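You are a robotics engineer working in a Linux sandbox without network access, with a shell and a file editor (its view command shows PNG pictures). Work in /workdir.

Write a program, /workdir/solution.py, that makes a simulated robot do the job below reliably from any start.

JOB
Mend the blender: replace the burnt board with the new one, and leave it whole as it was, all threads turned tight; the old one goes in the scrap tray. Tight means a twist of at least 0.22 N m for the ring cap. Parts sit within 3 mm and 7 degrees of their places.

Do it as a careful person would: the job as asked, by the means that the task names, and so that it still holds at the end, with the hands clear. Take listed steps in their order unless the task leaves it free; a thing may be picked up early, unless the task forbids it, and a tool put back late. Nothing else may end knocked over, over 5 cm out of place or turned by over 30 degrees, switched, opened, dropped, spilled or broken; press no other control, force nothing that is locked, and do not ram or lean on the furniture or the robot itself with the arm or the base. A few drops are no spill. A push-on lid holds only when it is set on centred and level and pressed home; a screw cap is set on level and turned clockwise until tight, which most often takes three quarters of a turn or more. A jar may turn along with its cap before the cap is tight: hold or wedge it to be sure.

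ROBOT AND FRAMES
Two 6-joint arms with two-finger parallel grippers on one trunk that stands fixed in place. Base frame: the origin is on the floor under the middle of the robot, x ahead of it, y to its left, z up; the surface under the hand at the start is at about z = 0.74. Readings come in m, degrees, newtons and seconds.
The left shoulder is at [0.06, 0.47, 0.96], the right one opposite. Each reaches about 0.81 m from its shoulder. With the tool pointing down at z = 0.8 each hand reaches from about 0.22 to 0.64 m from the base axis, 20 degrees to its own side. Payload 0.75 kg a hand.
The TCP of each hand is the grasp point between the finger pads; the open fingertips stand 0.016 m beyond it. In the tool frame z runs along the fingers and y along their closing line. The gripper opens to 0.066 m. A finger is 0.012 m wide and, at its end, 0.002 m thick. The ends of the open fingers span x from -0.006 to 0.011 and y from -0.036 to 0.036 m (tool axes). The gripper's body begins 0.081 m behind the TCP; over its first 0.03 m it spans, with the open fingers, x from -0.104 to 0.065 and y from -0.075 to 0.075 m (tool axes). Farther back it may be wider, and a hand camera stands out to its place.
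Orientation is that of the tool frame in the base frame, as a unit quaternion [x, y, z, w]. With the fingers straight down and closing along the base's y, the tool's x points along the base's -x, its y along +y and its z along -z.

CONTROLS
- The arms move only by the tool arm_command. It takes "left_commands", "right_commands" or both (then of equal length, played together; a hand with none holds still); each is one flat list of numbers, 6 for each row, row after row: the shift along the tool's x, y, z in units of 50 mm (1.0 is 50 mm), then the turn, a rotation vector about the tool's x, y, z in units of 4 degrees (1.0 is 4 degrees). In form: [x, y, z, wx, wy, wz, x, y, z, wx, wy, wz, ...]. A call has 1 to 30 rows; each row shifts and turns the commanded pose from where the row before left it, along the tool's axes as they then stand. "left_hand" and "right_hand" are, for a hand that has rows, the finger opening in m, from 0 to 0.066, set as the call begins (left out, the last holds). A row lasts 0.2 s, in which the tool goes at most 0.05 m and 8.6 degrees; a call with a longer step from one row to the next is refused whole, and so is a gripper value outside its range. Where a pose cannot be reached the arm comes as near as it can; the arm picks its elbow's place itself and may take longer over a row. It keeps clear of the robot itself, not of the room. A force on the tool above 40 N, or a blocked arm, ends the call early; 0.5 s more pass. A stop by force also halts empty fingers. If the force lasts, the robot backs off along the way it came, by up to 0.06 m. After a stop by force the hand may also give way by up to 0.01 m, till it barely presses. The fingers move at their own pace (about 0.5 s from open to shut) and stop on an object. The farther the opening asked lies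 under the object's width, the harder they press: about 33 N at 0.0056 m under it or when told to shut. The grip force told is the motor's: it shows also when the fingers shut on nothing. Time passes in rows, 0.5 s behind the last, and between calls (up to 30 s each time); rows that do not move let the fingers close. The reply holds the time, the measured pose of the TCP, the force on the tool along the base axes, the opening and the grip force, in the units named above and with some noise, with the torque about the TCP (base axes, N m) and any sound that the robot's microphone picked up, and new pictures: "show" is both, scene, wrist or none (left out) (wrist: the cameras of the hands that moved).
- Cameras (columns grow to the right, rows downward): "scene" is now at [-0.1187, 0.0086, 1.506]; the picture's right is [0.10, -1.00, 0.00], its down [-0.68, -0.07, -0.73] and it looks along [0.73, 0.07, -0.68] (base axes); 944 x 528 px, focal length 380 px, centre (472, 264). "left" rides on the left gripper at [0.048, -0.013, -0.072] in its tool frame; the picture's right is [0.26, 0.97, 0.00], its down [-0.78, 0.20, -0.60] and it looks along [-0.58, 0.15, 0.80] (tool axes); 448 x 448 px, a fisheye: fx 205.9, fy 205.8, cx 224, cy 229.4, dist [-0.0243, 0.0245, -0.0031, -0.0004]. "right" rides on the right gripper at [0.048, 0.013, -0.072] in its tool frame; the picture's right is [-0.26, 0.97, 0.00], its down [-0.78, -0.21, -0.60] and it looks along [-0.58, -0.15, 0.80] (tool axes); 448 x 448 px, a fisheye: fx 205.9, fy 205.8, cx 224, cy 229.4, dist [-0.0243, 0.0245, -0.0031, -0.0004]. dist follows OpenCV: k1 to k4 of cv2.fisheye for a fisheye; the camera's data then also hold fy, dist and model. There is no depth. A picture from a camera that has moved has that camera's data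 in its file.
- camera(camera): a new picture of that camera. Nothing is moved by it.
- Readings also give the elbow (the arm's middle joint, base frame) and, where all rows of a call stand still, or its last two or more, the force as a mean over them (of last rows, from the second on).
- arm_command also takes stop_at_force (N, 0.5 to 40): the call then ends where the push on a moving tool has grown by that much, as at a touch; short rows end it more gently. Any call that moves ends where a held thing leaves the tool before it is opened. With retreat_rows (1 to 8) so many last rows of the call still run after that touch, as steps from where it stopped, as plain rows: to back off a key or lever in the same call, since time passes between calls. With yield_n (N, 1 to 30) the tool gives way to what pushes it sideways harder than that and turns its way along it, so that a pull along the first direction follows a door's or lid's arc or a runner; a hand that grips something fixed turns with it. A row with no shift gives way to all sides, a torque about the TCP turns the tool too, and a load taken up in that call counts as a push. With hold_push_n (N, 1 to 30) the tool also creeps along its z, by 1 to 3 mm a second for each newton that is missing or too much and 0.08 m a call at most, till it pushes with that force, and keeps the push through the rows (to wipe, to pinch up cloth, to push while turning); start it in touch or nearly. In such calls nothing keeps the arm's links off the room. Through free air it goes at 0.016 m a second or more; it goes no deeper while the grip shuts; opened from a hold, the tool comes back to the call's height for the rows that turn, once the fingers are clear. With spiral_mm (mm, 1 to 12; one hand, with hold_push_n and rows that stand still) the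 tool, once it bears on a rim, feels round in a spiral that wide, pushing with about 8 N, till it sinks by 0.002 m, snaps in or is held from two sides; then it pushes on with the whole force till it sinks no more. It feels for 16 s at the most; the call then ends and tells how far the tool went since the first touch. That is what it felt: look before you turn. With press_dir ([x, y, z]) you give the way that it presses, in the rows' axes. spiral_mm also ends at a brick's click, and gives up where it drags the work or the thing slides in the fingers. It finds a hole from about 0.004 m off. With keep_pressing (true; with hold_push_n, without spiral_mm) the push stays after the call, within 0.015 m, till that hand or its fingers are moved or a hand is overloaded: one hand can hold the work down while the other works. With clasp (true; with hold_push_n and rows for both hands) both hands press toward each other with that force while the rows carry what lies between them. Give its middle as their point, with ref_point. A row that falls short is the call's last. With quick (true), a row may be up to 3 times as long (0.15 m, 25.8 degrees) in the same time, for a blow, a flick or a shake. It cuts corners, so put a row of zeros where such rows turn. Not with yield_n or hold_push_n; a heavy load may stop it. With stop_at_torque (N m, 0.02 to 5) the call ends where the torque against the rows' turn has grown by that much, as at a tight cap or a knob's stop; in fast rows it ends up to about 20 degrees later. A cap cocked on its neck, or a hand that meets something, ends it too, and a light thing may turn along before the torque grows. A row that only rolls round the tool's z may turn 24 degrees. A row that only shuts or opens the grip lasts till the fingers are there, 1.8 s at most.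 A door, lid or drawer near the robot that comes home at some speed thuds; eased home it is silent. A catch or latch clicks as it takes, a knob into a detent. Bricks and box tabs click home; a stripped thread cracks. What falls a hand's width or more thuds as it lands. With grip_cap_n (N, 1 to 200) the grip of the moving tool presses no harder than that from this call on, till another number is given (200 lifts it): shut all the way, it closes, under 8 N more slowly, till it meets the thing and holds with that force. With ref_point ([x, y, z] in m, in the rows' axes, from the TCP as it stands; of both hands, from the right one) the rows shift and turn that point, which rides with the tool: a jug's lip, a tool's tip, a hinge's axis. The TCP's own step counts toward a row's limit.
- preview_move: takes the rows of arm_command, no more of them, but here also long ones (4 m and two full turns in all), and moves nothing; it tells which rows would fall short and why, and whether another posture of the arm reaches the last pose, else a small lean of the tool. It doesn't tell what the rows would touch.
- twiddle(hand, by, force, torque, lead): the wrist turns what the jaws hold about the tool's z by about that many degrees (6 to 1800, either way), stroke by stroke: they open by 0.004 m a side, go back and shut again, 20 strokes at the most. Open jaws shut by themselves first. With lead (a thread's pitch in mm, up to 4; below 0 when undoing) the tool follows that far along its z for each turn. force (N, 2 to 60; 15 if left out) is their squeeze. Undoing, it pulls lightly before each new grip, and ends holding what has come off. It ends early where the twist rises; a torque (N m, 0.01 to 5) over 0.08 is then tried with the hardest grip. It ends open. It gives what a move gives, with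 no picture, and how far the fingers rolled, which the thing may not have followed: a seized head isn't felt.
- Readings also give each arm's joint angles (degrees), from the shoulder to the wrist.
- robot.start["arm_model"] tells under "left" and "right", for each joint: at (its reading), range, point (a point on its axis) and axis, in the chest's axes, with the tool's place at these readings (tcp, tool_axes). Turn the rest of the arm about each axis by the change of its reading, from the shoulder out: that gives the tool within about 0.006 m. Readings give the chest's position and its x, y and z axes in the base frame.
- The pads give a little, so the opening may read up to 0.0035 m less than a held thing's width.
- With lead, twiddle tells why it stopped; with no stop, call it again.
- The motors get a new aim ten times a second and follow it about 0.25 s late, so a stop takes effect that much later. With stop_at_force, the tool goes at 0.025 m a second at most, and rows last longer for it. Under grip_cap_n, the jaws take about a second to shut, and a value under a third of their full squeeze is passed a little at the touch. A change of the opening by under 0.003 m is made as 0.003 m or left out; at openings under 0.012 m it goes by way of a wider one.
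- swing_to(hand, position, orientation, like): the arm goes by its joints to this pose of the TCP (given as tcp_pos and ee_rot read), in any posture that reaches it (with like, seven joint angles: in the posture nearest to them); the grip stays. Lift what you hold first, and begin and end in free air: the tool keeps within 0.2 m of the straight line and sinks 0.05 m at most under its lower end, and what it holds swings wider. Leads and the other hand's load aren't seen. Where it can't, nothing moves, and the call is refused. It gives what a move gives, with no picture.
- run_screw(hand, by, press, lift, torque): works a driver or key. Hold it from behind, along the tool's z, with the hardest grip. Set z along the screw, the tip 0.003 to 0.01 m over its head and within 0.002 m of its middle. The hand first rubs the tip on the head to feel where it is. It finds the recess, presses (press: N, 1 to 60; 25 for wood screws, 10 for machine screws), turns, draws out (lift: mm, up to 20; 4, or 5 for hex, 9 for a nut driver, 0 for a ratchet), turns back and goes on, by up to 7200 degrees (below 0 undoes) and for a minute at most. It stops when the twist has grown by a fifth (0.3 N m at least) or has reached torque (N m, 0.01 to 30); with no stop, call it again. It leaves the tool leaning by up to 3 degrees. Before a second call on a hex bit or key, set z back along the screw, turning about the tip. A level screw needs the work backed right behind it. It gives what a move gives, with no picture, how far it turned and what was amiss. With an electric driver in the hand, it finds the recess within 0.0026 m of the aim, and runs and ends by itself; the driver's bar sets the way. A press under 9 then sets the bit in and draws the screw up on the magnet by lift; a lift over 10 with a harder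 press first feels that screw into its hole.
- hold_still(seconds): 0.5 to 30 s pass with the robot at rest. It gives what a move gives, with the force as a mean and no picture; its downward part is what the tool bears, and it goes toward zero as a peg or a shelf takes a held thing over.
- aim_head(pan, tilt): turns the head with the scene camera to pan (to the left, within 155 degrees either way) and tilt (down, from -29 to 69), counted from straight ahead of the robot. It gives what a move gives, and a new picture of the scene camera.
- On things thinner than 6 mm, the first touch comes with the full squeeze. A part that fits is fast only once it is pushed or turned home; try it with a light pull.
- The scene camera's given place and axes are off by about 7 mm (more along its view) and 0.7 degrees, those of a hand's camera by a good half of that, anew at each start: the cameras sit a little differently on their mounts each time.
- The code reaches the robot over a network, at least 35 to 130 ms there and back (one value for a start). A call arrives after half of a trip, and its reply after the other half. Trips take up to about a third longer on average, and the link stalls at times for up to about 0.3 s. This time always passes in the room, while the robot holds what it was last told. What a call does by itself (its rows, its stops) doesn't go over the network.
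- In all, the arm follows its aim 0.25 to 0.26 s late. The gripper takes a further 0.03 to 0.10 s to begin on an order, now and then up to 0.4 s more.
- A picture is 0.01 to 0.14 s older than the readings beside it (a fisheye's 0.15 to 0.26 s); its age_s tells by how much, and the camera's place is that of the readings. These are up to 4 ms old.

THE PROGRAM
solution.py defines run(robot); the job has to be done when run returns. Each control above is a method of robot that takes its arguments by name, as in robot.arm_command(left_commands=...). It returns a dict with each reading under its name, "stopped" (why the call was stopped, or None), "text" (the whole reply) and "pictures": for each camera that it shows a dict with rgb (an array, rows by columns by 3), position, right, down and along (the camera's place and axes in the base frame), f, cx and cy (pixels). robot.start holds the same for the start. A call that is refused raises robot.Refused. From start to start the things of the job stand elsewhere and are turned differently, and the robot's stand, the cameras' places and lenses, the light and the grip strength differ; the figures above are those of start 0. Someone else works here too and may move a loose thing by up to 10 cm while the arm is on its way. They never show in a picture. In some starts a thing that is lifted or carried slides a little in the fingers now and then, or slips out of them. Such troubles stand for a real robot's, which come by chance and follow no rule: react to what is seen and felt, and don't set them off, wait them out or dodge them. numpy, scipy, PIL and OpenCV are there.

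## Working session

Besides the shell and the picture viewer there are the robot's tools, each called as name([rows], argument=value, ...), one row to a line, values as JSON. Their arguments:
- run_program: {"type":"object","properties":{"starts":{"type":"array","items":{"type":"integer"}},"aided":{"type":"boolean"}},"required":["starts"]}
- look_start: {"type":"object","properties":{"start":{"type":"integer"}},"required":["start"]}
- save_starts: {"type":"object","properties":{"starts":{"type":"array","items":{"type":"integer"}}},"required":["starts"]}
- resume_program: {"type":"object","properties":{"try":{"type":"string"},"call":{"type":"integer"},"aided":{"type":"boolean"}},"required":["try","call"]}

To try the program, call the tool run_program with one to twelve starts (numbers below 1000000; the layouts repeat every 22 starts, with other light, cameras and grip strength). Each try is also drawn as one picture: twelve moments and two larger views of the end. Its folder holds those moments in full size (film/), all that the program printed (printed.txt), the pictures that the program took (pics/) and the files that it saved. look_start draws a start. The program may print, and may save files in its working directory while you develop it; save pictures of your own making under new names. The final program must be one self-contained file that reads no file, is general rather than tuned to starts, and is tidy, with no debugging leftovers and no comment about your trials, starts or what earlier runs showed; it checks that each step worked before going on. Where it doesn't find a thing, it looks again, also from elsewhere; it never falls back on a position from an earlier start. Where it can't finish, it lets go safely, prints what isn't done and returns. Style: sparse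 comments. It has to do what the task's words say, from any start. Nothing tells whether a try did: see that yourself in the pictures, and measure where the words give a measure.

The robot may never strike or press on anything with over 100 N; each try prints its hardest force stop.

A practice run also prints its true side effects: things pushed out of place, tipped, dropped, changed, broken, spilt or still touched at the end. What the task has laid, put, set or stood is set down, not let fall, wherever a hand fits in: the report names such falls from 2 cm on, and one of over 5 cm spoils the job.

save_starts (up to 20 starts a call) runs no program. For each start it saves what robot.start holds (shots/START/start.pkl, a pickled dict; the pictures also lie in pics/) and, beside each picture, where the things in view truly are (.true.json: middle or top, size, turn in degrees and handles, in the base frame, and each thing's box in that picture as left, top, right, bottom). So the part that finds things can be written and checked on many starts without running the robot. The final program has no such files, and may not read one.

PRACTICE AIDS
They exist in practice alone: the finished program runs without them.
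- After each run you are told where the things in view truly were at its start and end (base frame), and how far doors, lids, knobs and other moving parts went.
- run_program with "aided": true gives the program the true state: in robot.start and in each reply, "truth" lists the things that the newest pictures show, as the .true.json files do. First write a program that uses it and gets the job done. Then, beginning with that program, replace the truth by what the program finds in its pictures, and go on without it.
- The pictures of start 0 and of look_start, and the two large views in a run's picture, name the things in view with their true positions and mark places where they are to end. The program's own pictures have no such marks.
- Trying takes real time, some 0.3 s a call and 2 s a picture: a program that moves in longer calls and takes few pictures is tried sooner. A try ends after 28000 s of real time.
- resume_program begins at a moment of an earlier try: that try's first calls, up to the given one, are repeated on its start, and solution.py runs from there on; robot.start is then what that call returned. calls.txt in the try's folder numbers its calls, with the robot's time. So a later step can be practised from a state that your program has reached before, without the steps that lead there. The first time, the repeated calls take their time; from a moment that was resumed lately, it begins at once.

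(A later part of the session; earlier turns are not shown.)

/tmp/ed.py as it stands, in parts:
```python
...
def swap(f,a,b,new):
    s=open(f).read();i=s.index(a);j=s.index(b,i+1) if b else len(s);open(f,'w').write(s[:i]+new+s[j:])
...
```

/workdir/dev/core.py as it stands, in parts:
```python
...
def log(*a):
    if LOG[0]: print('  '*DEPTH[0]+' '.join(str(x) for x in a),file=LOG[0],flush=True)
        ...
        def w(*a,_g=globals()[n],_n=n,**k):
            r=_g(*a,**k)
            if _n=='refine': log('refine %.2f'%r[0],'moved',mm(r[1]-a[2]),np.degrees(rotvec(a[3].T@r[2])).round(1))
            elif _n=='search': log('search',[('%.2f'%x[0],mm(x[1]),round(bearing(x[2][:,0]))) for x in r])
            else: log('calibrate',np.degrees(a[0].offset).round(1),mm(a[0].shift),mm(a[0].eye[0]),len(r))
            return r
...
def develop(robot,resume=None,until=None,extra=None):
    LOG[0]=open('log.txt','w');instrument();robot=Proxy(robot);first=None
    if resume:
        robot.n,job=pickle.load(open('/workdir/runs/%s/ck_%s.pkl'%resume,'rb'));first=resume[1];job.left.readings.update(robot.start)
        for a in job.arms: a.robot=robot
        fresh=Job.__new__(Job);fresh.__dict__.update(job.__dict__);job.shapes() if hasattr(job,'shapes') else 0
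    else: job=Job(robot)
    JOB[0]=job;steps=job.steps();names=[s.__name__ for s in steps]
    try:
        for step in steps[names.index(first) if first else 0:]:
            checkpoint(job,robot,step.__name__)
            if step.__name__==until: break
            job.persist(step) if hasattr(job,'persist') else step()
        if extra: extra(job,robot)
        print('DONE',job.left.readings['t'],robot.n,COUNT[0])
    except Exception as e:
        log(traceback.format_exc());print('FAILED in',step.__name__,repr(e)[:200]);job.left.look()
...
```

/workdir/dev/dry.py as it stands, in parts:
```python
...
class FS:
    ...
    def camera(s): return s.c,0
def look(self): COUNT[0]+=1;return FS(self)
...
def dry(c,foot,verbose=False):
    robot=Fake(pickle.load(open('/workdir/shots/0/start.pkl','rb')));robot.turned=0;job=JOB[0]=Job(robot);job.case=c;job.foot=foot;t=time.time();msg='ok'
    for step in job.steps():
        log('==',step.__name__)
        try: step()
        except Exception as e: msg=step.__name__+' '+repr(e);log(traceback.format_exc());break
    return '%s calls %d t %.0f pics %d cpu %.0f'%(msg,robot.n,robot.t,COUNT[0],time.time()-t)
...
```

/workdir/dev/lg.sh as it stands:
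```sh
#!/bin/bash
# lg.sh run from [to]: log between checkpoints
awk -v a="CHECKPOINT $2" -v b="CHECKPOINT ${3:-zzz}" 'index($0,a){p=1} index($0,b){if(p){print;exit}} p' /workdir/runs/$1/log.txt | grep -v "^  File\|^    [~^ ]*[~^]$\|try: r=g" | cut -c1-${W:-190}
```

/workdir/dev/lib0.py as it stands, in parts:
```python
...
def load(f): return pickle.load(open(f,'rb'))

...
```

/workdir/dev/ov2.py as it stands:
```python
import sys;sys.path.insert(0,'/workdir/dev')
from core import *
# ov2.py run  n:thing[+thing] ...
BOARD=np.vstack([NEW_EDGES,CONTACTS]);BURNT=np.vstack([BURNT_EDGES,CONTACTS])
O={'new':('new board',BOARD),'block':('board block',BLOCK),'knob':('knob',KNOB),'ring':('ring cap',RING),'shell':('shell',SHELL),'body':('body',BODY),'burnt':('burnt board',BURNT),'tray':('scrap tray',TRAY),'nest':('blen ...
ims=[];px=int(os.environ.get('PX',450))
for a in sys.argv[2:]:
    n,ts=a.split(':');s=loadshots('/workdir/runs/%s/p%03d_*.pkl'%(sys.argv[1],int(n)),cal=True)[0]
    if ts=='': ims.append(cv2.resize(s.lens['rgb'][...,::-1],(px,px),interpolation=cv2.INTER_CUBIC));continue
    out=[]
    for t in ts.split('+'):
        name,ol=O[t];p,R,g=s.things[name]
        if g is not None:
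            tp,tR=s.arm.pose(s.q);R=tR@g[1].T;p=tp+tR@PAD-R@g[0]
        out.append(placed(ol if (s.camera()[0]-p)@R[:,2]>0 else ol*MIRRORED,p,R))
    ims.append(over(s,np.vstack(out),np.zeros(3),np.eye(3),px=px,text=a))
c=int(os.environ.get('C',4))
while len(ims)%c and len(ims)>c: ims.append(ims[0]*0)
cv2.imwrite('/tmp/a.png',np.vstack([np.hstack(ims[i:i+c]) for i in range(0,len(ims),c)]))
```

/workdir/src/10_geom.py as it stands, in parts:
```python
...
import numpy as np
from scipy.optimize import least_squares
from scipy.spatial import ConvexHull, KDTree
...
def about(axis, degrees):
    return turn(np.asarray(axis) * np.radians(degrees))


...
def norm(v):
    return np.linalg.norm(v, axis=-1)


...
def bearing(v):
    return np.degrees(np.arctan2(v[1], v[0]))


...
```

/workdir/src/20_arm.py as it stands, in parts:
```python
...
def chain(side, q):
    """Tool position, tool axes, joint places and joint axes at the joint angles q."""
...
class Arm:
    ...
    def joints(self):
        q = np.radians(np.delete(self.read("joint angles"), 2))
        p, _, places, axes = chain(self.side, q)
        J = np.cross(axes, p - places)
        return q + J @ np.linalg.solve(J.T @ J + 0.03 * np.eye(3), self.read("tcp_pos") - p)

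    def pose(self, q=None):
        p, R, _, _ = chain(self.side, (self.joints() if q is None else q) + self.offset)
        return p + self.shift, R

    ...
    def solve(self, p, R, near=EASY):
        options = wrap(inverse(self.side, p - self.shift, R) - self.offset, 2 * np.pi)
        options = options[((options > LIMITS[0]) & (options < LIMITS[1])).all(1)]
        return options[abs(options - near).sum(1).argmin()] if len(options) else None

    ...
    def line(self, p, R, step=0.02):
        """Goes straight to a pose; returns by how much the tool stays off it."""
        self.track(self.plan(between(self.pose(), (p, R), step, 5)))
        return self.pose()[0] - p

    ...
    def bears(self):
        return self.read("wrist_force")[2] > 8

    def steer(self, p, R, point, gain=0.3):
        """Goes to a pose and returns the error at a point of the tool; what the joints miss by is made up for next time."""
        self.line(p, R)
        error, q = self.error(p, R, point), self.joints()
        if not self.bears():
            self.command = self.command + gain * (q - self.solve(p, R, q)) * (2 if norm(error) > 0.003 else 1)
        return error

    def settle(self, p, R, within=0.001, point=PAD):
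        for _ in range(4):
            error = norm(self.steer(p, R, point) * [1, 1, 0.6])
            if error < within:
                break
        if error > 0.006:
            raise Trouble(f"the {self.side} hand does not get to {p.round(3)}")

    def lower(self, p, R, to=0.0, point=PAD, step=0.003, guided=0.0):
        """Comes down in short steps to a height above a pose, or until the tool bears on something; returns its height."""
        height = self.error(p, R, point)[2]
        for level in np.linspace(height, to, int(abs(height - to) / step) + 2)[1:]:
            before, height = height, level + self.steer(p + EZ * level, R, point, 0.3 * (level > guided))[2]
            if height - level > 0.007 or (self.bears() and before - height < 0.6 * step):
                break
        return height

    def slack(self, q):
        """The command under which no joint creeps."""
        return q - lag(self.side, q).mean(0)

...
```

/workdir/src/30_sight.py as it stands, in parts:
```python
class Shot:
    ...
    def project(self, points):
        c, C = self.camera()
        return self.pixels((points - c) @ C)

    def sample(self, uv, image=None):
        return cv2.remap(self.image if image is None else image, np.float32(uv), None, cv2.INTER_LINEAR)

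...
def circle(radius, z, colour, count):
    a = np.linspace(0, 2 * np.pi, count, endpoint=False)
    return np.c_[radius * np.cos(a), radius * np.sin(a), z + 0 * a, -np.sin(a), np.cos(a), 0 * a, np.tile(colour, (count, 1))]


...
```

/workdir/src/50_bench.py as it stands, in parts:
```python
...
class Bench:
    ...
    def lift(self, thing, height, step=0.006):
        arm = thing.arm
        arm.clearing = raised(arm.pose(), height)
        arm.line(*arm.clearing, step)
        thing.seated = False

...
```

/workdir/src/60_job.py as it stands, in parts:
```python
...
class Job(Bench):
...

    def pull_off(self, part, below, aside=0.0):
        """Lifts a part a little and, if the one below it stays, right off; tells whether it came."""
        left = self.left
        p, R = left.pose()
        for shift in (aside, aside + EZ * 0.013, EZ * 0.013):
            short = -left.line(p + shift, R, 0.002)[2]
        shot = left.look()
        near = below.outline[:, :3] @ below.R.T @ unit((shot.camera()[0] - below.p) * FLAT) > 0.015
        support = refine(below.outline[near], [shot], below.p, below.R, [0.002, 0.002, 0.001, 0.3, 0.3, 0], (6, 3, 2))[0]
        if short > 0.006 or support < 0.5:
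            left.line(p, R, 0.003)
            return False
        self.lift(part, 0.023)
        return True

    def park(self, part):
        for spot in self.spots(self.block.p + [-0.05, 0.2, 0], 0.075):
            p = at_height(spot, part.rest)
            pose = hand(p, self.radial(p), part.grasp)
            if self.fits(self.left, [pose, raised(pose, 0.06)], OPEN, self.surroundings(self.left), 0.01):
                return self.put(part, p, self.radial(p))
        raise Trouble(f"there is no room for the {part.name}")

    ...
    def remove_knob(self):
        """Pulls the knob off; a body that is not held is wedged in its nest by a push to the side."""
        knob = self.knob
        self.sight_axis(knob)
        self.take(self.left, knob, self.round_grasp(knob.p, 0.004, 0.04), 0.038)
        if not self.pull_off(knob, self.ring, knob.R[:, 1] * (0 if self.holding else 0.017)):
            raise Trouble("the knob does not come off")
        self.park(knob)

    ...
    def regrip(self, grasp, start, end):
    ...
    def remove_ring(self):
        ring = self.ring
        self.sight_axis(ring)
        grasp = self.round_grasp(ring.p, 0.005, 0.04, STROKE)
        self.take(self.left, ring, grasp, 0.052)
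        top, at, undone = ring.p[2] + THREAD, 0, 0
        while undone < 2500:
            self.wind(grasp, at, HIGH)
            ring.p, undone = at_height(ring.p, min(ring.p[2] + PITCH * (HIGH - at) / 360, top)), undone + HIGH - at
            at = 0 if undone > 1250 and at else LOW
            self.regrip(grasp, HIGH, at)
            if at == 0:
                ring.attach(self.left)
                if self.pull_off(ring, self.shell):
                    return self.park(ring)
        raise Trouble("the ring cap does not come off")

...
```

```bash
cd /workdir; for s in 0 4 6 9; do echo "--- $s"; grep CHECKPOINT runs/052_start$s/log.txt; done; python dev/ov2.py 052_start0 48:shell 48:ring && cp /tmp/a.png /tmp/a1.png && python dev/ov2.py 052_start4 36:ring 36:knob && python -c "
import cv2,numpy as np
cv2.imwrite('/tmp/a.png',np.hstack([cv2.imread('/tmp/a1.png'),cv2.imread('/tmp/a.png')]))"
```

```text
--- 0
== CHECKPOINT survey call 0 t 0.0 real 0 cpu 0
== CHECKPOINT stand_board call 111 t 243.1 real 138 cpu 11
== CHECKPOINT hold_body call 231 t 510.8 real 280 cpu 20
== CHECKPOINT remove_knob call 242 t 531.7 real 290 cpu 21
== CHECKPOINT release_body call 285 t 612.3 real 376 cpu 22
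== CHECKPOINT remove_ring call 291 t 627.4 real 383 cpu 22
--- 4
== CHECKPOINT survey call 0 t 0.0 real 0 cpu 0
== CHECKPOINT stand_board call 111 t 237.0 real 137 cpu 11
== CHECKPOINT hold_body call 178 t 373.2 real 214 cpu 15
== CHECKPOINT remove_knob call 189 t 395.8 real 227 cpu 16
--- 6
== CHECKPOINT survey call 0 t 0.0 real 0 cpu 0
== CHECKPOINT stand_board call 111 t 239.0 real 130 cpu 11
== CHECKPOINT hold_body call 219 t 458.9 real 247 cpu 17
== CHECKPOINT remove_knob call 230 t 482.0 real 259 cpu 18
== CHECKPOINT release_body call 272 t 561.7 real 347 cpu 19
== CHECKPOINT remove_ring call 278 t 577.5 real 355 cpu 19
--- 9
== CHECKPOINT survey call 0 t 0.0 real 0 cpu 0
== CHECKPOINT stand_board call 111 t 235.8 real 135 cpu 12
== CHECKPOINT hold_body call 219 t 450.9 real 246 cpu 17
== CHECKPOINT remove_knob call 232 t 476.5 real 259 cpu 18
```

View /tmp/a.png

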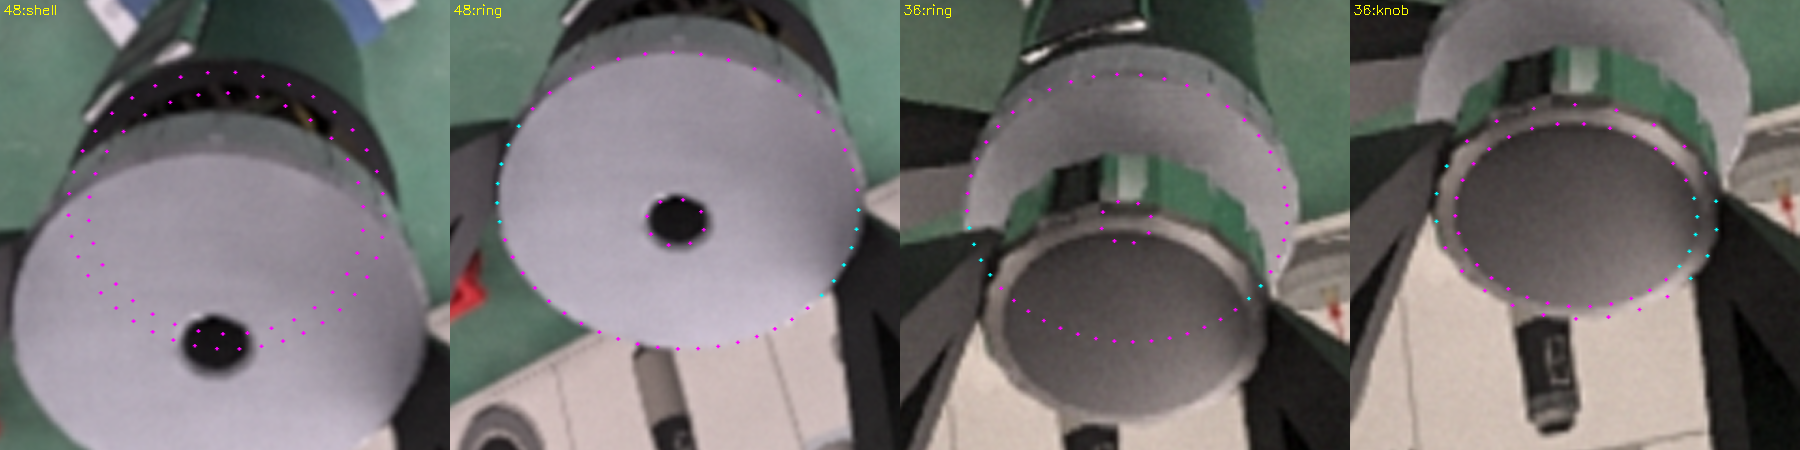

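```bash
cd /workdir && W=150 dev/lg.sh 052_start9 remove_knob | tail -32; W=150 dev/lg.sh 052_start0 remove_knob release_body | tail -50
```

```text
  grip -> l (0.066,) 0.0660 0.0N
  pic 38
  travel -> l (448.1 82.2 1033.8) err (3.4 -0.3 -8.6) q [  45.   30.   54.   -0.   80. -127.]
  pic 39
  search [('0.50', '(465.9 70.0 967.0)', 0)]
  refine 0.92 moved (-0.4 0.1 0.6) [-0.  0. -0.]
inspect -> True knob (465.5 70.2 967.6)[yaw 0.2 z [-0. -0. 90.]] TRUE [0.47, 0.07, 0.96] yaw -90.0 tilt 0 z [0.954, 0.967]
take knob (465.5 70.2 967.6)[yaw -44.6 z [ 0.  0. 90.]] TRUE [0.47, 0.07, 0.96] yaw -90.0 tilt 0 z [0.954, 0.967]
  travel -> l (465.7 70.0 1015.7) err (-1.1 0.6 10.1) q [45. 33. 51.  0. 78.  2.]
  grip -> l (0.055999999999999994,) 0.0559 0.0N
  line -> l (465.7 70.0 1007.7) err (0.0 -0.2 -1.8) F [1.0, -0.9, 3.6] Tz 0.03
  pic 40
  glance knob (465.5 70.2 967.6)[yaw -44.6 z [ 0.  0. 90.]] TRUE [0.47, 0.07, 0.96] yaw -90.0 tilt 0 z [0.954, 0.967]
    refine 0.88 moved (0.4 0.1 -0.2) [-0. -0. -0.]
  glance -> None knob (465.9 70.3 967.4)[yaw -44.6 z [ 0. -0. 90.]] TRUE [0.47, 0.07, 0.96] yaw -90.0 tilt 0 z [0.954, 0.967]
  line -> l (466.1 70.1 993.5) err (-1.0 0.9 1.9) F [11.3, -12.0, 2.5] Tz -0.03
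  lower (466.1 70.1 975.5)
    line -> l (466.1 70.1 992.6) err (-0.4 0.7 -4.8) F [-3.6, 2.5, 0.2] Tz 0.04
    line -> l (466.1 70.1 989.7) err (0.4 0.2 2.9) F [11.1, -12.2, 2.5] Tz 0.03
    line -> l (466.1 70.1 986.9) err (0.4 0.2 -1.9) F [-7.7, 7.6, -2.2] Tz -0.07
    line -> l (466.1 70.1 984.0) err (0.5 -0.1 3.0) F [11.7, -9.9, 2.7] Tz -0.02
    line -> l (466.1 70.1 981.2) err (-1.6 1.6 -3.6) F [-4.8, 6.3, -1.7] Tz -0.03
    line -> l (466.1 70.1 978.3) err (-0.3 0.1 1.6) F [-0.4, -0.5, -2.7] Tz 0.00
    line -> l (466.1 70.1 975.5) err (0.7 -0.7 5.2) F [9.3, -9.5, 1.4] Tz 0.01
  lower -> (5.2)
Traceback (most recent call last):
core.Trouble: the fingers do not get down beside the knob

pic 41
  line -> l (423.7 66.3 1005.4) err (0.2 -0.9 -0.5) F [2.7, -2.6, 5.4] Tz 0.03
  pic 42
  glance knob (422.3 67.7 965.5)[yaw -48.0 z [ 0.  0. 90.]] TRUE [0.42, 0.071, 0.96] yaw -90.0 tilt 0 z [0.954, 0.967]
    refine 0.95 moved (0.7 0.2 0.1) [ 0. -0. -0.]
  glance -> None knob (423.0 67.9 965.6)[yaw -48.0 z [ 0.  0. 90.]] TRUE [0.42, 0.071, 0.96] yaw -90.0 tilt 0 z [0.954, 0.967]
  line -> l (424.3 66.5 991.5) err (-0.3 -0.2 2.6) F [12.6, -13.9, 4.5] Tz 0.03
  lower (424.3 66.5 973.5)
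    line -> l (424.3 66.5 991.2) err (-0.1 0.8 0.7) F [7.0, -8.6, 1.0] Tz 0.02
    line -> l (424.3 66.5 988.2) err (0.3 0.1 0.6) F [12.8, -13.5, 3.7] Tz 0.03
    line -> l (424.3 66.5 985.3) err (1.1 -0.4 -2.2) F [-3.3, 3.4, 0.6] Tz 0.00
    line -> l (424.3 66.5 982.3) err (0.6 -0.7 1.2) F [11.4, -13.0, 2.1] Tz 0.03
    line -> l (424.3 66.5 979.4) err (-0.2 0.1 0.6) F [13.0, -14.3, 3.9] Tz -0.02
    line -> l (424.3 66.5 976.4) err (-0.5 0.4 1.2) F [11.7, -12.6, 2.9] Tz 0.00
    line -> l (424.3 66.5 973.5) err (0.1 0.5 -1.2) F [1.6, -2.3, 4.0] Tz 0.01
  lower -> (-1.2)
  grip -> l (0,) 0.0367 32.9N
take -> None knob (423.0 67.9 965.6)[yaw -48.0 z [ 0.  0. 90.]] TRUE [0.42, 0.071, 0.96] yaw -90.0 tilt 0 z [0.954, 0.967]
pull_off knob grasp (-0.3 0.3 -5.5)
  line -> l (424.3 66.9 972.0) err (-0.1 0.1 -0.0) F [2.2, -1.9, 0.8] Tz 0.02
  !! heard: pop
  line -> l (424.3 66.9 985.0) err (-0.4 0.1 -0.2) F [-1.0, 1.2, -1.9] Tz 0.03
  line -> l (424.3 66.9 985.0) err (-0.2 0.2 -0.7) F [11.0, -13.5, 3.6] Tz -0.04
  pic 43
  refine 0.64 moved (-0.2 1.5 -0.0) [-0.  0.  0.]
  line -> l (423.9 67.4 1007.5) err (-0.3 0.2 -3.8) F [-12.5, 11.6, -5.9] Tz 0.00
pull_off -> True knob (423.0 67.9 965.6)[yaw -48.0 z [ 0.  0. 90.]] TRUE [0.42, 0.072, 0.992] yaw -90.0 tilt 1 z [0.985, 0.998] grasp (-0.3 0.3 -5.5)
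put knob grasp (-0.3 0.3 -5.5)
  travel -> l (431.6 460.3 804.4) err (3.7 1.0 7.6) q [  1.  16. 122.  -1.  33.   3.]
  check_hold knob grasp (-0.3 0.3 -5.5)
    pic 44
    refine 0.93 moved (-0.7 0.2 1.0) [-0.  -0.2 -0. ]
    refine 0.93 moved (-4.5 0.3 0.7) [-0.  -0.2 -0. ]
    refine 0.88 moved (3.0 0.1 1.4) [-0.  -0.2 -0. ]
    refine 0.96 moved (-0.3 0.2 4.3) [-0.  -0.3 -0. ]
  check_hold ->  knob (433.7 461.5 806.1)[yaw -1.7 z [ 1.5  0.2 88.5]] TRUE [0.43, 0.464, 0.8] yaw -44.0 tilt 2 z [0.792, 0.807] grasp (-0.2 -0.2 -5.8
  line -> l (431.8 459.7 771.1) err (2.2 -0.9 1.0) F [2.2, 1.0, 4.3] Tz 0.02
  lower (431.8 459.7 759.1)
    line -> l (431.8 459.7 769.2) err (1.0 -0.1 0.4) F [1.7, -0.2, 3.3] Tz -0.03
    line -> l (431.8 459.7 766.3) err (0.4 0.3 -0.3) F [-8.0, 0.5, 3.2] Tz -0.01
    line -> l (431.8 459.7 763.4) err (0.1 0.3 0.8) F [-5.3, -0.5, 4.3] Tz 0.06
    line -> l (431.8 459.7 760.5) err (0.1 0.1 0.5) F [-0.7, -0.6, 3.0] Tz 0.06
    line -> l (431.8 459.7 757.6) err (0.1 0.2 1.7) F [-10.6, 1.1, 7.0] Tz 0.12
    line -> l (431.8 459.7 754.7) err (0.6 0.3 4.3) F [-2.7, 1.1, 18.3] Tz 0.17
  lower -> (-0.1)
  let_go knob grasp (-0.2 -0.2 -5.8)
    grip -> l (0.052700000000000004,) 0.0528 0.1N
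    line -> l (432.5 460.5 794.2) err (-1.2 -0.5 -0.3) F [-1.5, 0.1, -7.0] Tz 0.03
  let_go -> None knob (430.5 460.2 753.2)[yaw -1.4 z [-0.  -0.3 89.7]] TRUE [0.427, 0.462, 0.746] yaw -43.0 tilt 0 z [0.74, 0.753]
put -> None knob (430.5 460.2 753.0)[yaw -1.5 z [ 0.  0. 90.]] TRUE [0.427, 0.462, 0.746] yaw -43.0 tilt 0 z [0.74, 0.753]
== CHECKPOINT release_body call 285 t 612.3 real 376 cpu 22
```

```bash
cd /workdir && cp -r src dev/src_old7 && python - <<'E'
import sys;sys.path.insert(0,'dev');from ed import *
sub(G,"from scipy.optimize import least_squares","from scipy.optimize import least_squares, lsq_linear")
swap(A,"    def steer(self","    def settle(",'''    def eased(self, p, R, point):
        """Shoulder and elbow overshoot when they reverse; a pose close to the given one that spares them this, if there is one."""
        q = self.joints()
        goal, (_, _, places, axes) = self.solve(p, R, q), chain(self.side, q + self.offset)
        J = np.hstack([np.cross(axes, p - self.shift + R @ point - places) / 0.0006, axes / 0.02]).T
        for spared in ([1, 2], [1]) * (goal is not None and abs(goal - q).max() < 0.1):
            sense = np.isin(range(6), spared) * (self.command - self.slack(q))
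            step = lsq_linear(J, J @ (goal - q), (np.where(sense > 0, 0, -1), np.where(sense < 0, 0, 1)), "bvls")
            if step.cost < 0.5:
                return self.pose(q + step.x)
        return p, R

    def steer(self, p, R, point, gain=0.3):
        """Goes to a pose and returns the error at a point of the tool; what the joints miss by is made up for next time."""
        aim = self.eased(p, R, point)
        self.line(*aim)
        error, q = self.error(p, R, point), self.joints()
        if not self.bears():
            self.command = self.command + gain * (q - self.solve(*aim, q)) * (2 if norm(error) > 0.006 else 1)
        return error

''')
swap(A,"        height = self.error(p, R, point)[2]\n        for level","    def slack(",'''        level = height = self.error(p, R, point)[2]
        for _ in range(int((height - to) / step) + 4):
            level = max(min(level, height) - step, to)
            before, height = height, level + self.steer(p + EZ * level, R, point, 0.3 * (level > guided))[2]
            if height < to + 0.001 or height - level > 0.007 or (self.bears() and before - height < 0.6 * step):
                break
        return height

''')
swap(J,"    def pull_off(","    def park(",'''    def pull_off(self, part, aside=0.0):
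        """Lifts a part a little and, if the shell is seen to stay behind, right off; tells whether it came."""
        left = self.left
        before, (p, R) = left.look(), left.pose()
        for shift in (aside, aside + EZ * 0.013, EZ * 0.013):
            short = -left.line(p + shift, R, 0.002)[2]
        after, facing = left.look(), about(EZ, bearing(part.p - before.camera()[0]))
        wall = np.array([circle(0.025, -depth, LIGHT, 120)[45:76, :3] for depth in np.arange(0.013, 0.06, 0.002)]) @ facing.T + part.p
        stayed, followed = [abs(after.sample(shot.project(wall)) - before.sample(before.project(wall))).mean() for shot in (after, before)]
        log('pull', stayed, followed, short)
        if short > 0.006 or followed < 0.8 * stayed:
            left.line(p, R, 0.003)
            return False
        self.lift(part, 0.023)
        return True

''')
sub(J,"self.pull_off(knob, self.ring, knob","self.pull_off(knob, knob")
sub(J,'''                if self.pull_off(ring, self.shell):
                    return self.park(ring)
''','''                if self.pull_off(ring):
                    return self.park(ring)
                self.regrip(grasp, 0, 0)
''')
sub('dev/core.py',"    if resume:\n","""    if robot.start['t']>1 and not resume:
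        best=[]
        for f in glob.glob('/workdir/runs/*/log.txt'):
            for l in open(f):
                if 'CHECKPOINT' in l: w=l.split();best.append((abs(float(w[6])-robot.start['t']),f.split('/')[-2],w[2]))
        def gap(b):
            r=pickle.load(open('/workdir/runs/%s/ck_%s.pkl'%b[1:],'rb'))[1].left.readings
            return b[0]*.001+sum(norm(np.subtract(r[k],robot.start[k])) for k in('left_tcp_pos','right_tcp_pos'))
        resume=min(sorted(best)[:6],key=gap)[1:];print('resuming',resume)
    if resume:
""")
E
cat solution.py; cat dev/dry.py | head -60; python dev/dry.py 0 9 2>&1 | tail
```

```text
import sys; sys.path.insert(0,'/workdir/dev')
from core import *
def run(robot): develop(robot)
"""kinematic dry run of the planning with perfect vision"""
import sys; sys.path.insert(0,'/workdir/dev')
import core,json
from core import *
class Fake:
    Refused=RuntimeError
    def __init__(s,start):
        s.start=start;s.r=dict(start);s.q={h:np.radians(np.delete(start[h+'_joint angles'],2)) for h in('left','right')};s.t=0;s.n=0;s.cmd=dict(s.q)
    def out(s):
        for h,q in s.q.items(): s.r[h+'_joint angles']=np.insert(np.degrees(q),2,0);s.r[h+'_tcp_pos']=chain(h,q)[0]
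        s.n+=1;s.r.update(left_wrist_force=[0,0,0],stopped=None,text='heard: snap',t=s.t);return dict(s.r)
def send(self,commands,still=2,**o):
    stops=[self.command,*commands];rows=[r for a,b in zip(stops,stops[1:]) for r in self.rows(a,b)]
    self.command=stops[-1];f=self.robot;f.q[self.side]=stops[-1];f.t+=.2*(len(rows)+still)+.6;self.readings.update(f.out());self.heard+='snap'
def swing(self,q): send(self,[q])
core.lag=lambda s,q:np.zeros((2,6));Arm.send=send;Arm.swing=swing
def grip(self,w,force=200):
    if w==0:
        j=JOB[0];pad=self.pose()[0]+self.pose()[1]@PAD
        f=sys._getframe(1)
        while f.f_code.co_name=='wrapper': f=f.f_back
        w=f.f_locals.get('width',.056 if self.side=='right' else .052)-.001
    self.robot.r[self.side+'_grip_width']=self.readings[self.side+'_grip_width']=w;return w
Arm.grip=grip
class FS:
    def __init__(s,a): s.c=a.pose()[0]+a.pose()[1]@a.eye[0]
    def camera(s): return s.c,0
def look(self): COUNT[0]+=1;return FS(self)
Arm.look=look
def survey(self):
    for arm in self.arms: arm.swing(arm.solve(*self.home(arm)))
    for arm in self.arms: self.look_around(arm)
    B,K,N,ky,ny=self.case;self.nest.p=at_height(B,NEST_TOP)
    for part, top in ((self.body, BODY_TOP), (self.shell, SHELL_TOP), (self.ring, RING_TOP), (self.knob, KNOB_TOP)): part.p,part.R,part.seated=at_height(B,top),np.eye(3),True
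    self.block.p,self.block.R=at_height(K,BLOCK_TOP),about(EZ,ky);self.tray.p=at_height(B+[.04,-.3,0],TRAY_TOP);self.board.p,self.board.R=lying(N,ny,True)
    if N[2]>.748: self.board.p,self.board.R=at_height(N,.754),about(EZ,ny)@about(EY,-11)
    self.cloud=np.array([[self.foot+.5*(z-.74),B[1]+y,z,.015] for y in np.arange(-.4,.03,.03) for z in np.arange(.77,1,.03)])
    bare=(CELLS[...,0]>B[0]-.22)&(CELLS[...,1]<B[1]+.58)&~((CELLS[...,0]>self.foot)&(CELLS[...,1]<B[1]+.03))
    self.room = cv2.distanceTransform(np.pad(np.uint8(bare), 1), cv2.DIST_L2, 5)[1:-1, 1:-1] * CELL
Job.survey=survey;core.refine=lambda o,s,p,R,*a,**k:(1,p,R)
def inspect(self,arm,thing,*a,**k):
    v=self.vantages(arm,thing)
    for pose in v: self.travel(arm,pose);arm.grip(OPEN);arm.look()
    if not v: raise RuntimeError('no vantage '+thing.name+arm.side)
    return True
Job.inspect=inspect;Job.glance=lambda *a,**k:None
def check(self,thing,shot=None): thing.arm.look();thing.follow()
Job.check_hold=check
def lower(self,p,R,to=0,*a,**k):
    self.line(p+EZ*to,R);self.line(p+EZ*max(to,0),R);return max(to,0)
Arm.lower=lower
_wind=Job.wind
def wind(self,grasp,a,b,**k):
    _wind(self,grasp,a,b,**k);self.left.robot.turned+=(a-b)*(self.left.read('grip_width')<.06)
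    self.left.robot.r['left_wrist_torque']=self.left.readings['left_wrist_torque']=np.array([0,0,.5*(self.left.robot.turned>0)])
Job.wind=wind
def case(n):
    T={t['name']:t for t in json.load(open(f'/workdir/shots/{n}/pics/000_scene.true.json'))['things'] if 'centre' in t}
    for c in('left','right'): T.update({t['name']:t for t in json.load(open(f'/workdir/shots/{n}/pics/000_{c}.true.json'))['things'] if 'centre' in t})
    B=np.array(T['top knob']['centre']);b=T.get('new board') or dict(centre={7:[.534,.157,.744]}[n],yaw=0)
0 [0.42 0.07] [ 0.519 -0.025] 126.0 stand_board TypeError("can't multiply sequence by non-int of type 'numpy.bool'") calls 74 t 243 pics 30 cpu 3
9 [0.47 0.07] [0.51  0.174] -31.0 stand_board TypeError("can't multiply sequence by non-int of type 'numpy.bool'") calls 68 t 227 pics 28 cpu 3
```

```bash
cd /workdir && python - <<'E'
import sys;sys.path.insert(0,'dev');from ed import *
sub(A,'''        for spared in ([1, 2], [1]) * (goal is not None and abs(goal - q).max() < 0.1):
''','''        for spared in ([1, 2], [1]) if goal is not None and abs(goal - q).max() < 0.1 else ():
''')
sub('dev/dry.py',"    def camera(s): return s.c,0\n","    def camera(s): return s.c,0\n    def project(s,p): return p\n    def sample(s,p): return p*0\n")
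E
sed -n 60,100p dev/dry.py; python dev/dry.py 0 9 2>&1 | tail
```

```text
    T={t['name']:t for t in json.load(open(f'/workdir/shots/{n}/pics/000_scene.true.json'))['things'] if 'centre' in t}
    for c in('left','right'): T.update({t['name']:t for t in json.load(open(f'/workdir/shots/{n}/pics/000_{c}.true.json'))['things'] if 'centre' in t})
    B=np.array(T['top knob']['centre']);b=T.get('new board') or dict(centre={7:[.534,.157,.744]}[n],yaw=0)
    return B,(np.array([.681,.345,0]) if n==4 else B+[.06,.2,0]),np.array(b['centre']),-12.5*(n==4),(b['yaw']+90)
def dry(c,foot,verbose=False):
    robot=Fake(pickle.load(open('/workdir/shots/0/start.pkl','rb')));robot.turned=0;job=JOB[0]=Job(robot);job.case=c;job.foot=foot;t=time.time();msg='ok'
    for step in job.steps():
        log('==',step.__name__)
        try: step()
        except Exception as e: msg=step.__name__+' '+repr(e);log(traceback.format_exc());break
    return '%s calls %d t %.0f pics %d cpu %.0f'%(msg,robot.n,robot.t,COUNT[0],time.time()-t)
if __name__=='__main__':
    LOG[0]=open('/tmp/dry.txt','w');instrument()
    for n in map(int,sys.argv[1:]):
        c=case(n);COUNT[0]=0;log('######',n);print(n,c[0][:2],c[2][:2],c[4],dry(c,max(c[0][0]+.13,c[2][0]+.06 if c[2][1]<c[0][1]+.06 else 0)),flush=True)
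0 [0.42 0.07] [ 0.519 -0.025] 126.0 ok calls 503 t 1271 pics 91 cpu 14
9 [0.47 0.07] [0.51  0.174] -31.0 ok calls 497 t 1229 pics 89 cpu 10
```

resume_program(try="052_start9", call=232, aided=true)

```text
start 9: the program ran to its end; ended at 914 s after 219 calls; force stops 0; side effects: none; picture: runs/053_start9/film.png
truly, at the start (base frame, m): new board middle [0.51, 0.174, 0.744], turned -121.0 degrees; handle shell middle [0.47, 0.07, 0.903], turned -90.0 degrees; ring cap middle [0.47, 0.07, 0.947], turned -90.0 degrees; top knob middle [0.47, 0.07, 0.96], turned -90.0 degrees; scrap tray top [0.51, -0.23, 0.744], turned -90.0 degrees; blender body middle [0.47, 0.07, 0.854], turned -90.0 degrees; board block middle [0.53, 0.27, 0.748], turned -90.0 degrees; scrap tray middle [0.51, -0.23, 0.757], turned -90.0 degrees
truly, at the end (base frame, m): new board middle [0.534, 0.269, 0.771], turned 90.0 degrees; handle shell middle [0.437, 0.551, 0.777], turned -25.0 degrees; ring cap middle [0.555, 0.489, 0.746], turned 126.0 degrees; top knob middle [0.464, 0.46, 0.746], turned -47.0 degrees; burnt board middle [0.459, 0.069, 0.899], turned -87.0 degrees; scrap tray top [0.51, -0.23, 0.744], turned -90.0 degrees; blender body middle [0.47, 0.07, 0.854], turned -87.0 degrees; board block middle [0.53, 0.27, 0.748], turned -90.0 degrees; scrap tray middle [0.51, -0.23, 0.757], turned -90.0 degrees; leaflet middle [0.766, -0.199, 0.873], turned -76.0 degrees
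resuming ('052_start9', 'remove_knob')
FAILED in remove_burnt Trouble('the body is not where it was')
```

resume_program(try="052_start0", call=291, aided=true)

```text
start 0: the program ran to its end; ended at 1718 s after 552 calls; force stops 0; side effects: none; picture: runs/054_start0/film.png
truly, at the start (base frame, m): new board middle [0.519, -0.025, 0.744], turned 36.0 degrees; handle shell middle [0.42, 0.07, 0.903], turned -90.0 degrees; ring cap middle [0.42, 0.07, 0.947], turned -90.0 degrees; top knob middle [0.42, 0.07, 0.96], turned -90.0 degrees; scrap tray top [0.46, -0.23, 0.744], turned -90.0 degrees; blender body middle [0.42, 0.07, 0.854], turned -90.0 degrees; scrap tray middle [0.46, -0.23, 0.757], turned -90.0 degrees
truly, at the end (base frame, m): handle shell middle [0.42, 0.071, 0.903], turned -93.0 degrees; ring cap middle [0.42, 0.07, 0.947], turned 57.0 degrees; top knob middle [0.352, 0.445, 0.746], turned -41.0 degrees; burnt board middle [0.464, -0.229, 0.749], turned 120.0 degrees; scrap tray top [0.46, -0.23, 0.744], turned -90.0 degrees; board block middle [0.48, 0.27, 0.748], turned -91.0 degrees; blender body middle [0.42, 0.07, 0.854], turned -93.0 degrees
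resuming ('052_start0', 'remove_ring')
FAILED in fit_knob Trouble('the knob is not where it was')
```

```bash
cd /workdir && grep -h "CHECKPOINT\|^ *pull \|!!" runs/053_start9/log.txt runs/054_start0/log.txt; W=150 dev/lg.sh 053_start9 remove_knob release_body | grep -v "refine" | sed -n 8,32p;  W=170 dev/lg.sh 053_start9 remove_burnt
```

```text
== CHECKPOINT remove_knob call 232 t 476.5 real 89 cpu 0
  !! heard: pop
  pull 24.597221 43.668003 0.002946975423820164
== CHECKPOINT release_body call 274 t 554.7 real 126 cpu 1
== CHECKPOINT remove_ring call 280 t 570.5 real 129 cpu 2
  pull 10.235348 15.98927 -0.0013454253947227102
== CHECKPOINT remove_shell call 411 t 843.2 real 208 cpu 3
== CHECKPOINT remove_burnt call 438 t 891.0 real 222 cpu 3
== CHECKPOINT remove_ring call 291 t 627.4 real 159 cpu 1
  pull 10.201164 19.365835 -0.00010386229011472015
== CHECKPOINT remove_shell call 420 t 904.3 real 251 cpu 2
== CHECKPOINT remove_burnt call 448 t 954.2 real 265 cpu 2
== CHECKPOINT scrap_burnt call 485 t 1026.6 real 283 cpu 3
== CHECKPOINT fit_board call 539 t 1144.2 real 315 cpu 6
== CHECKPOINT fit_shell call 624 t 1291.7 real 361 cpu 8
== CHECKPOINT fit_ring call 679 t 1388.6 real 390 cpu 9
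== CHECKPOINT fit_knob call 826 t 1682.4 real 492 cpu 10
  search [('0.54', '(465.9 70.0 967.0)', 0)]
inspect -> True knob (465.5 70.1 966.7)[yaw 0.2 z [-0.1 -0.1 89.9]] TRUE [0.47, 0.07, 0.96] yaw -90.0 tilt 0 z [0.954, 0.967]
take knob (465.5 70.1 966.7)[yaw -44.6 z [ 0.  0. 90.]] TRUE [0.47, 0.07, 0.96] yaw -90.0 tilt 0 z [0.954, 0.967]
  travel -> l (465.7 69.9 1014.7) err (-1.8 1.6 9.7) q [45. 33. 51. -0. 78.  2.]
  grip -> l (0.055999999999999994,) 0.0559 0.1N
  line -> l (465.7 69.9 1006.7) err (0.5 0.1 -3.2) F [1.6, -2.2, 2.7] Tz -0.02
  pic 2
  glance knob (465.5 70.1 966.7)[yaw -44.6 z [ 0.  0. 90.]] TRUE [0.47, 0.07, 0.96] yaw -90.0 tilt 0 z [0.954, 0.967]
  glance -> None knob (466.3 70.1 966.6)[yaw -44.6 z [ 0.  0. 90.]] TRUE [0.47, 0.07, 0.96] yaw -90.0 tilt 0 z [0.954, 0.967]
  line -> l (466.5 69.9 992.7) err (-0.3 0.5 1.7) F [11.1, -11.3, 3.2] Tz -0.05
  lower (466.5 69.9 974.7)
    line -> l (466.4 70.0 991.4) err (0.7 -0.5 2.0) F [9.1, -9.3, 2.4] Tz -0.05
    line -> l (466.4 70.1 988.4) err (0.3 0.7 -2.4) F [11.2, -11.7, 3.0] Tz 0.02
    line -> l (466.4 70.0 982.9) err (0.5 0.0 1.3) F [11.3, -9.0, 3.1] Tz -0.01
    line -> l (466.4 70.1 979.9) err (0.2 0.1 1.4) F [9.2, -8.0, 1.0] Tz 0.00
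    line -> l (466.4 70.1 976.9) err (-0.4 -0.4 0.2) F [8.9, -8.8, 2.0] Tz -0.03
    line -> l (466.4 70.1 974.7) err (-0.5 0.2 -1.5) F [10.2, -10.1, 1.6] Tz 0.01
  lower -> (-1.5)
  grip -> l (0,) 0.0370 24.9N
take -> None knob (466.3 70.1 966.6)[yaw -44.6 z [ 0.  0. 90.]] TRUE [0.47, 0.07, 0.96] yaw -90.0 tilt 0 z [0.954, 0.967]
pull_off knob grasp (-1.0 -0.1 -5.5)
  pic 3
  line -> l (465.6 70.7 973.3) err (-0.0 0.0 0.1) F [2.5, -2.7, 0.2] Tz -0.01
  !! heard: pop
  line -> l (465.6 70.7 986.3) err (-0.2 -0.3 0.8) F [-0.6, 0.0, -4.2] Tz -0.01
== CHECKPOINT remove_burnt call 438 t 891.0 real 222 cpu 3
inspect body (465.3 70.6 872.5)[yaw 0.2 z [ 0.  0. 90.]] 
  travel -> l (455.8 79.9 941.4) err (1.6 0.9 13.3) q [44. 31. 68. -0. 64.  2.]
  grip -> l (0.066,) 0.0660 0.1N
  pic 14
  travel -> l (452.0 70.5 941.4) err (0.6 0.3 8.9) q [ 49.  35.  60. -12.  72.  54.]
  pic 15
  search [('0.41', '(465.3 70.6 872.5)', 6)]
  refine 0.67 moved (-0.0 -0.5 -0.5) [-0.  -0.5 -0.5]
inspect -> True body (465.2 70.1 872.0)[yaw 5.5 z [ 0.5 -0.  89.5]] TRUE [0.47, 0.07, 0.854] yaw -87.0 tilt 0 z [0.746, 0.963]
take burnt board (458.3 69.4 899.0)[yaw 5.5 z [-89.5  -0.    0.5]] TRUE [0.459, 0.069, 0.899] yaw -87.0 tilt 2 z [0.873, 0.925]
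  travel -> l (448.8 68.5 962.5) err (0.3 0.0 -9.7) q [ 62.  30.  84. -62.  57. 100.]
  grip -> l (0.048,) 0.0480 0.0N
  line -> l (448.9 68.3 954.6) err (-0.5 -0.3 -1.6) F [2.6, -3.5, -0.7] Tz -0.17
  pic 16
  glance body (465.2 70.1 872.0)[yaw 5.5 z [ 0.5 -0.  89.5]] TRUE [0.47, 0.07, 0.854] yaw -87.0 tilt 0 z [0.746, 0.963]
    refine 0.34 moved (1.0 0.7 0.6) [-0.  -0.  -0.1]
Traceback (most recent call last):
core.Trouble: the body is not where it was

pic 17
```

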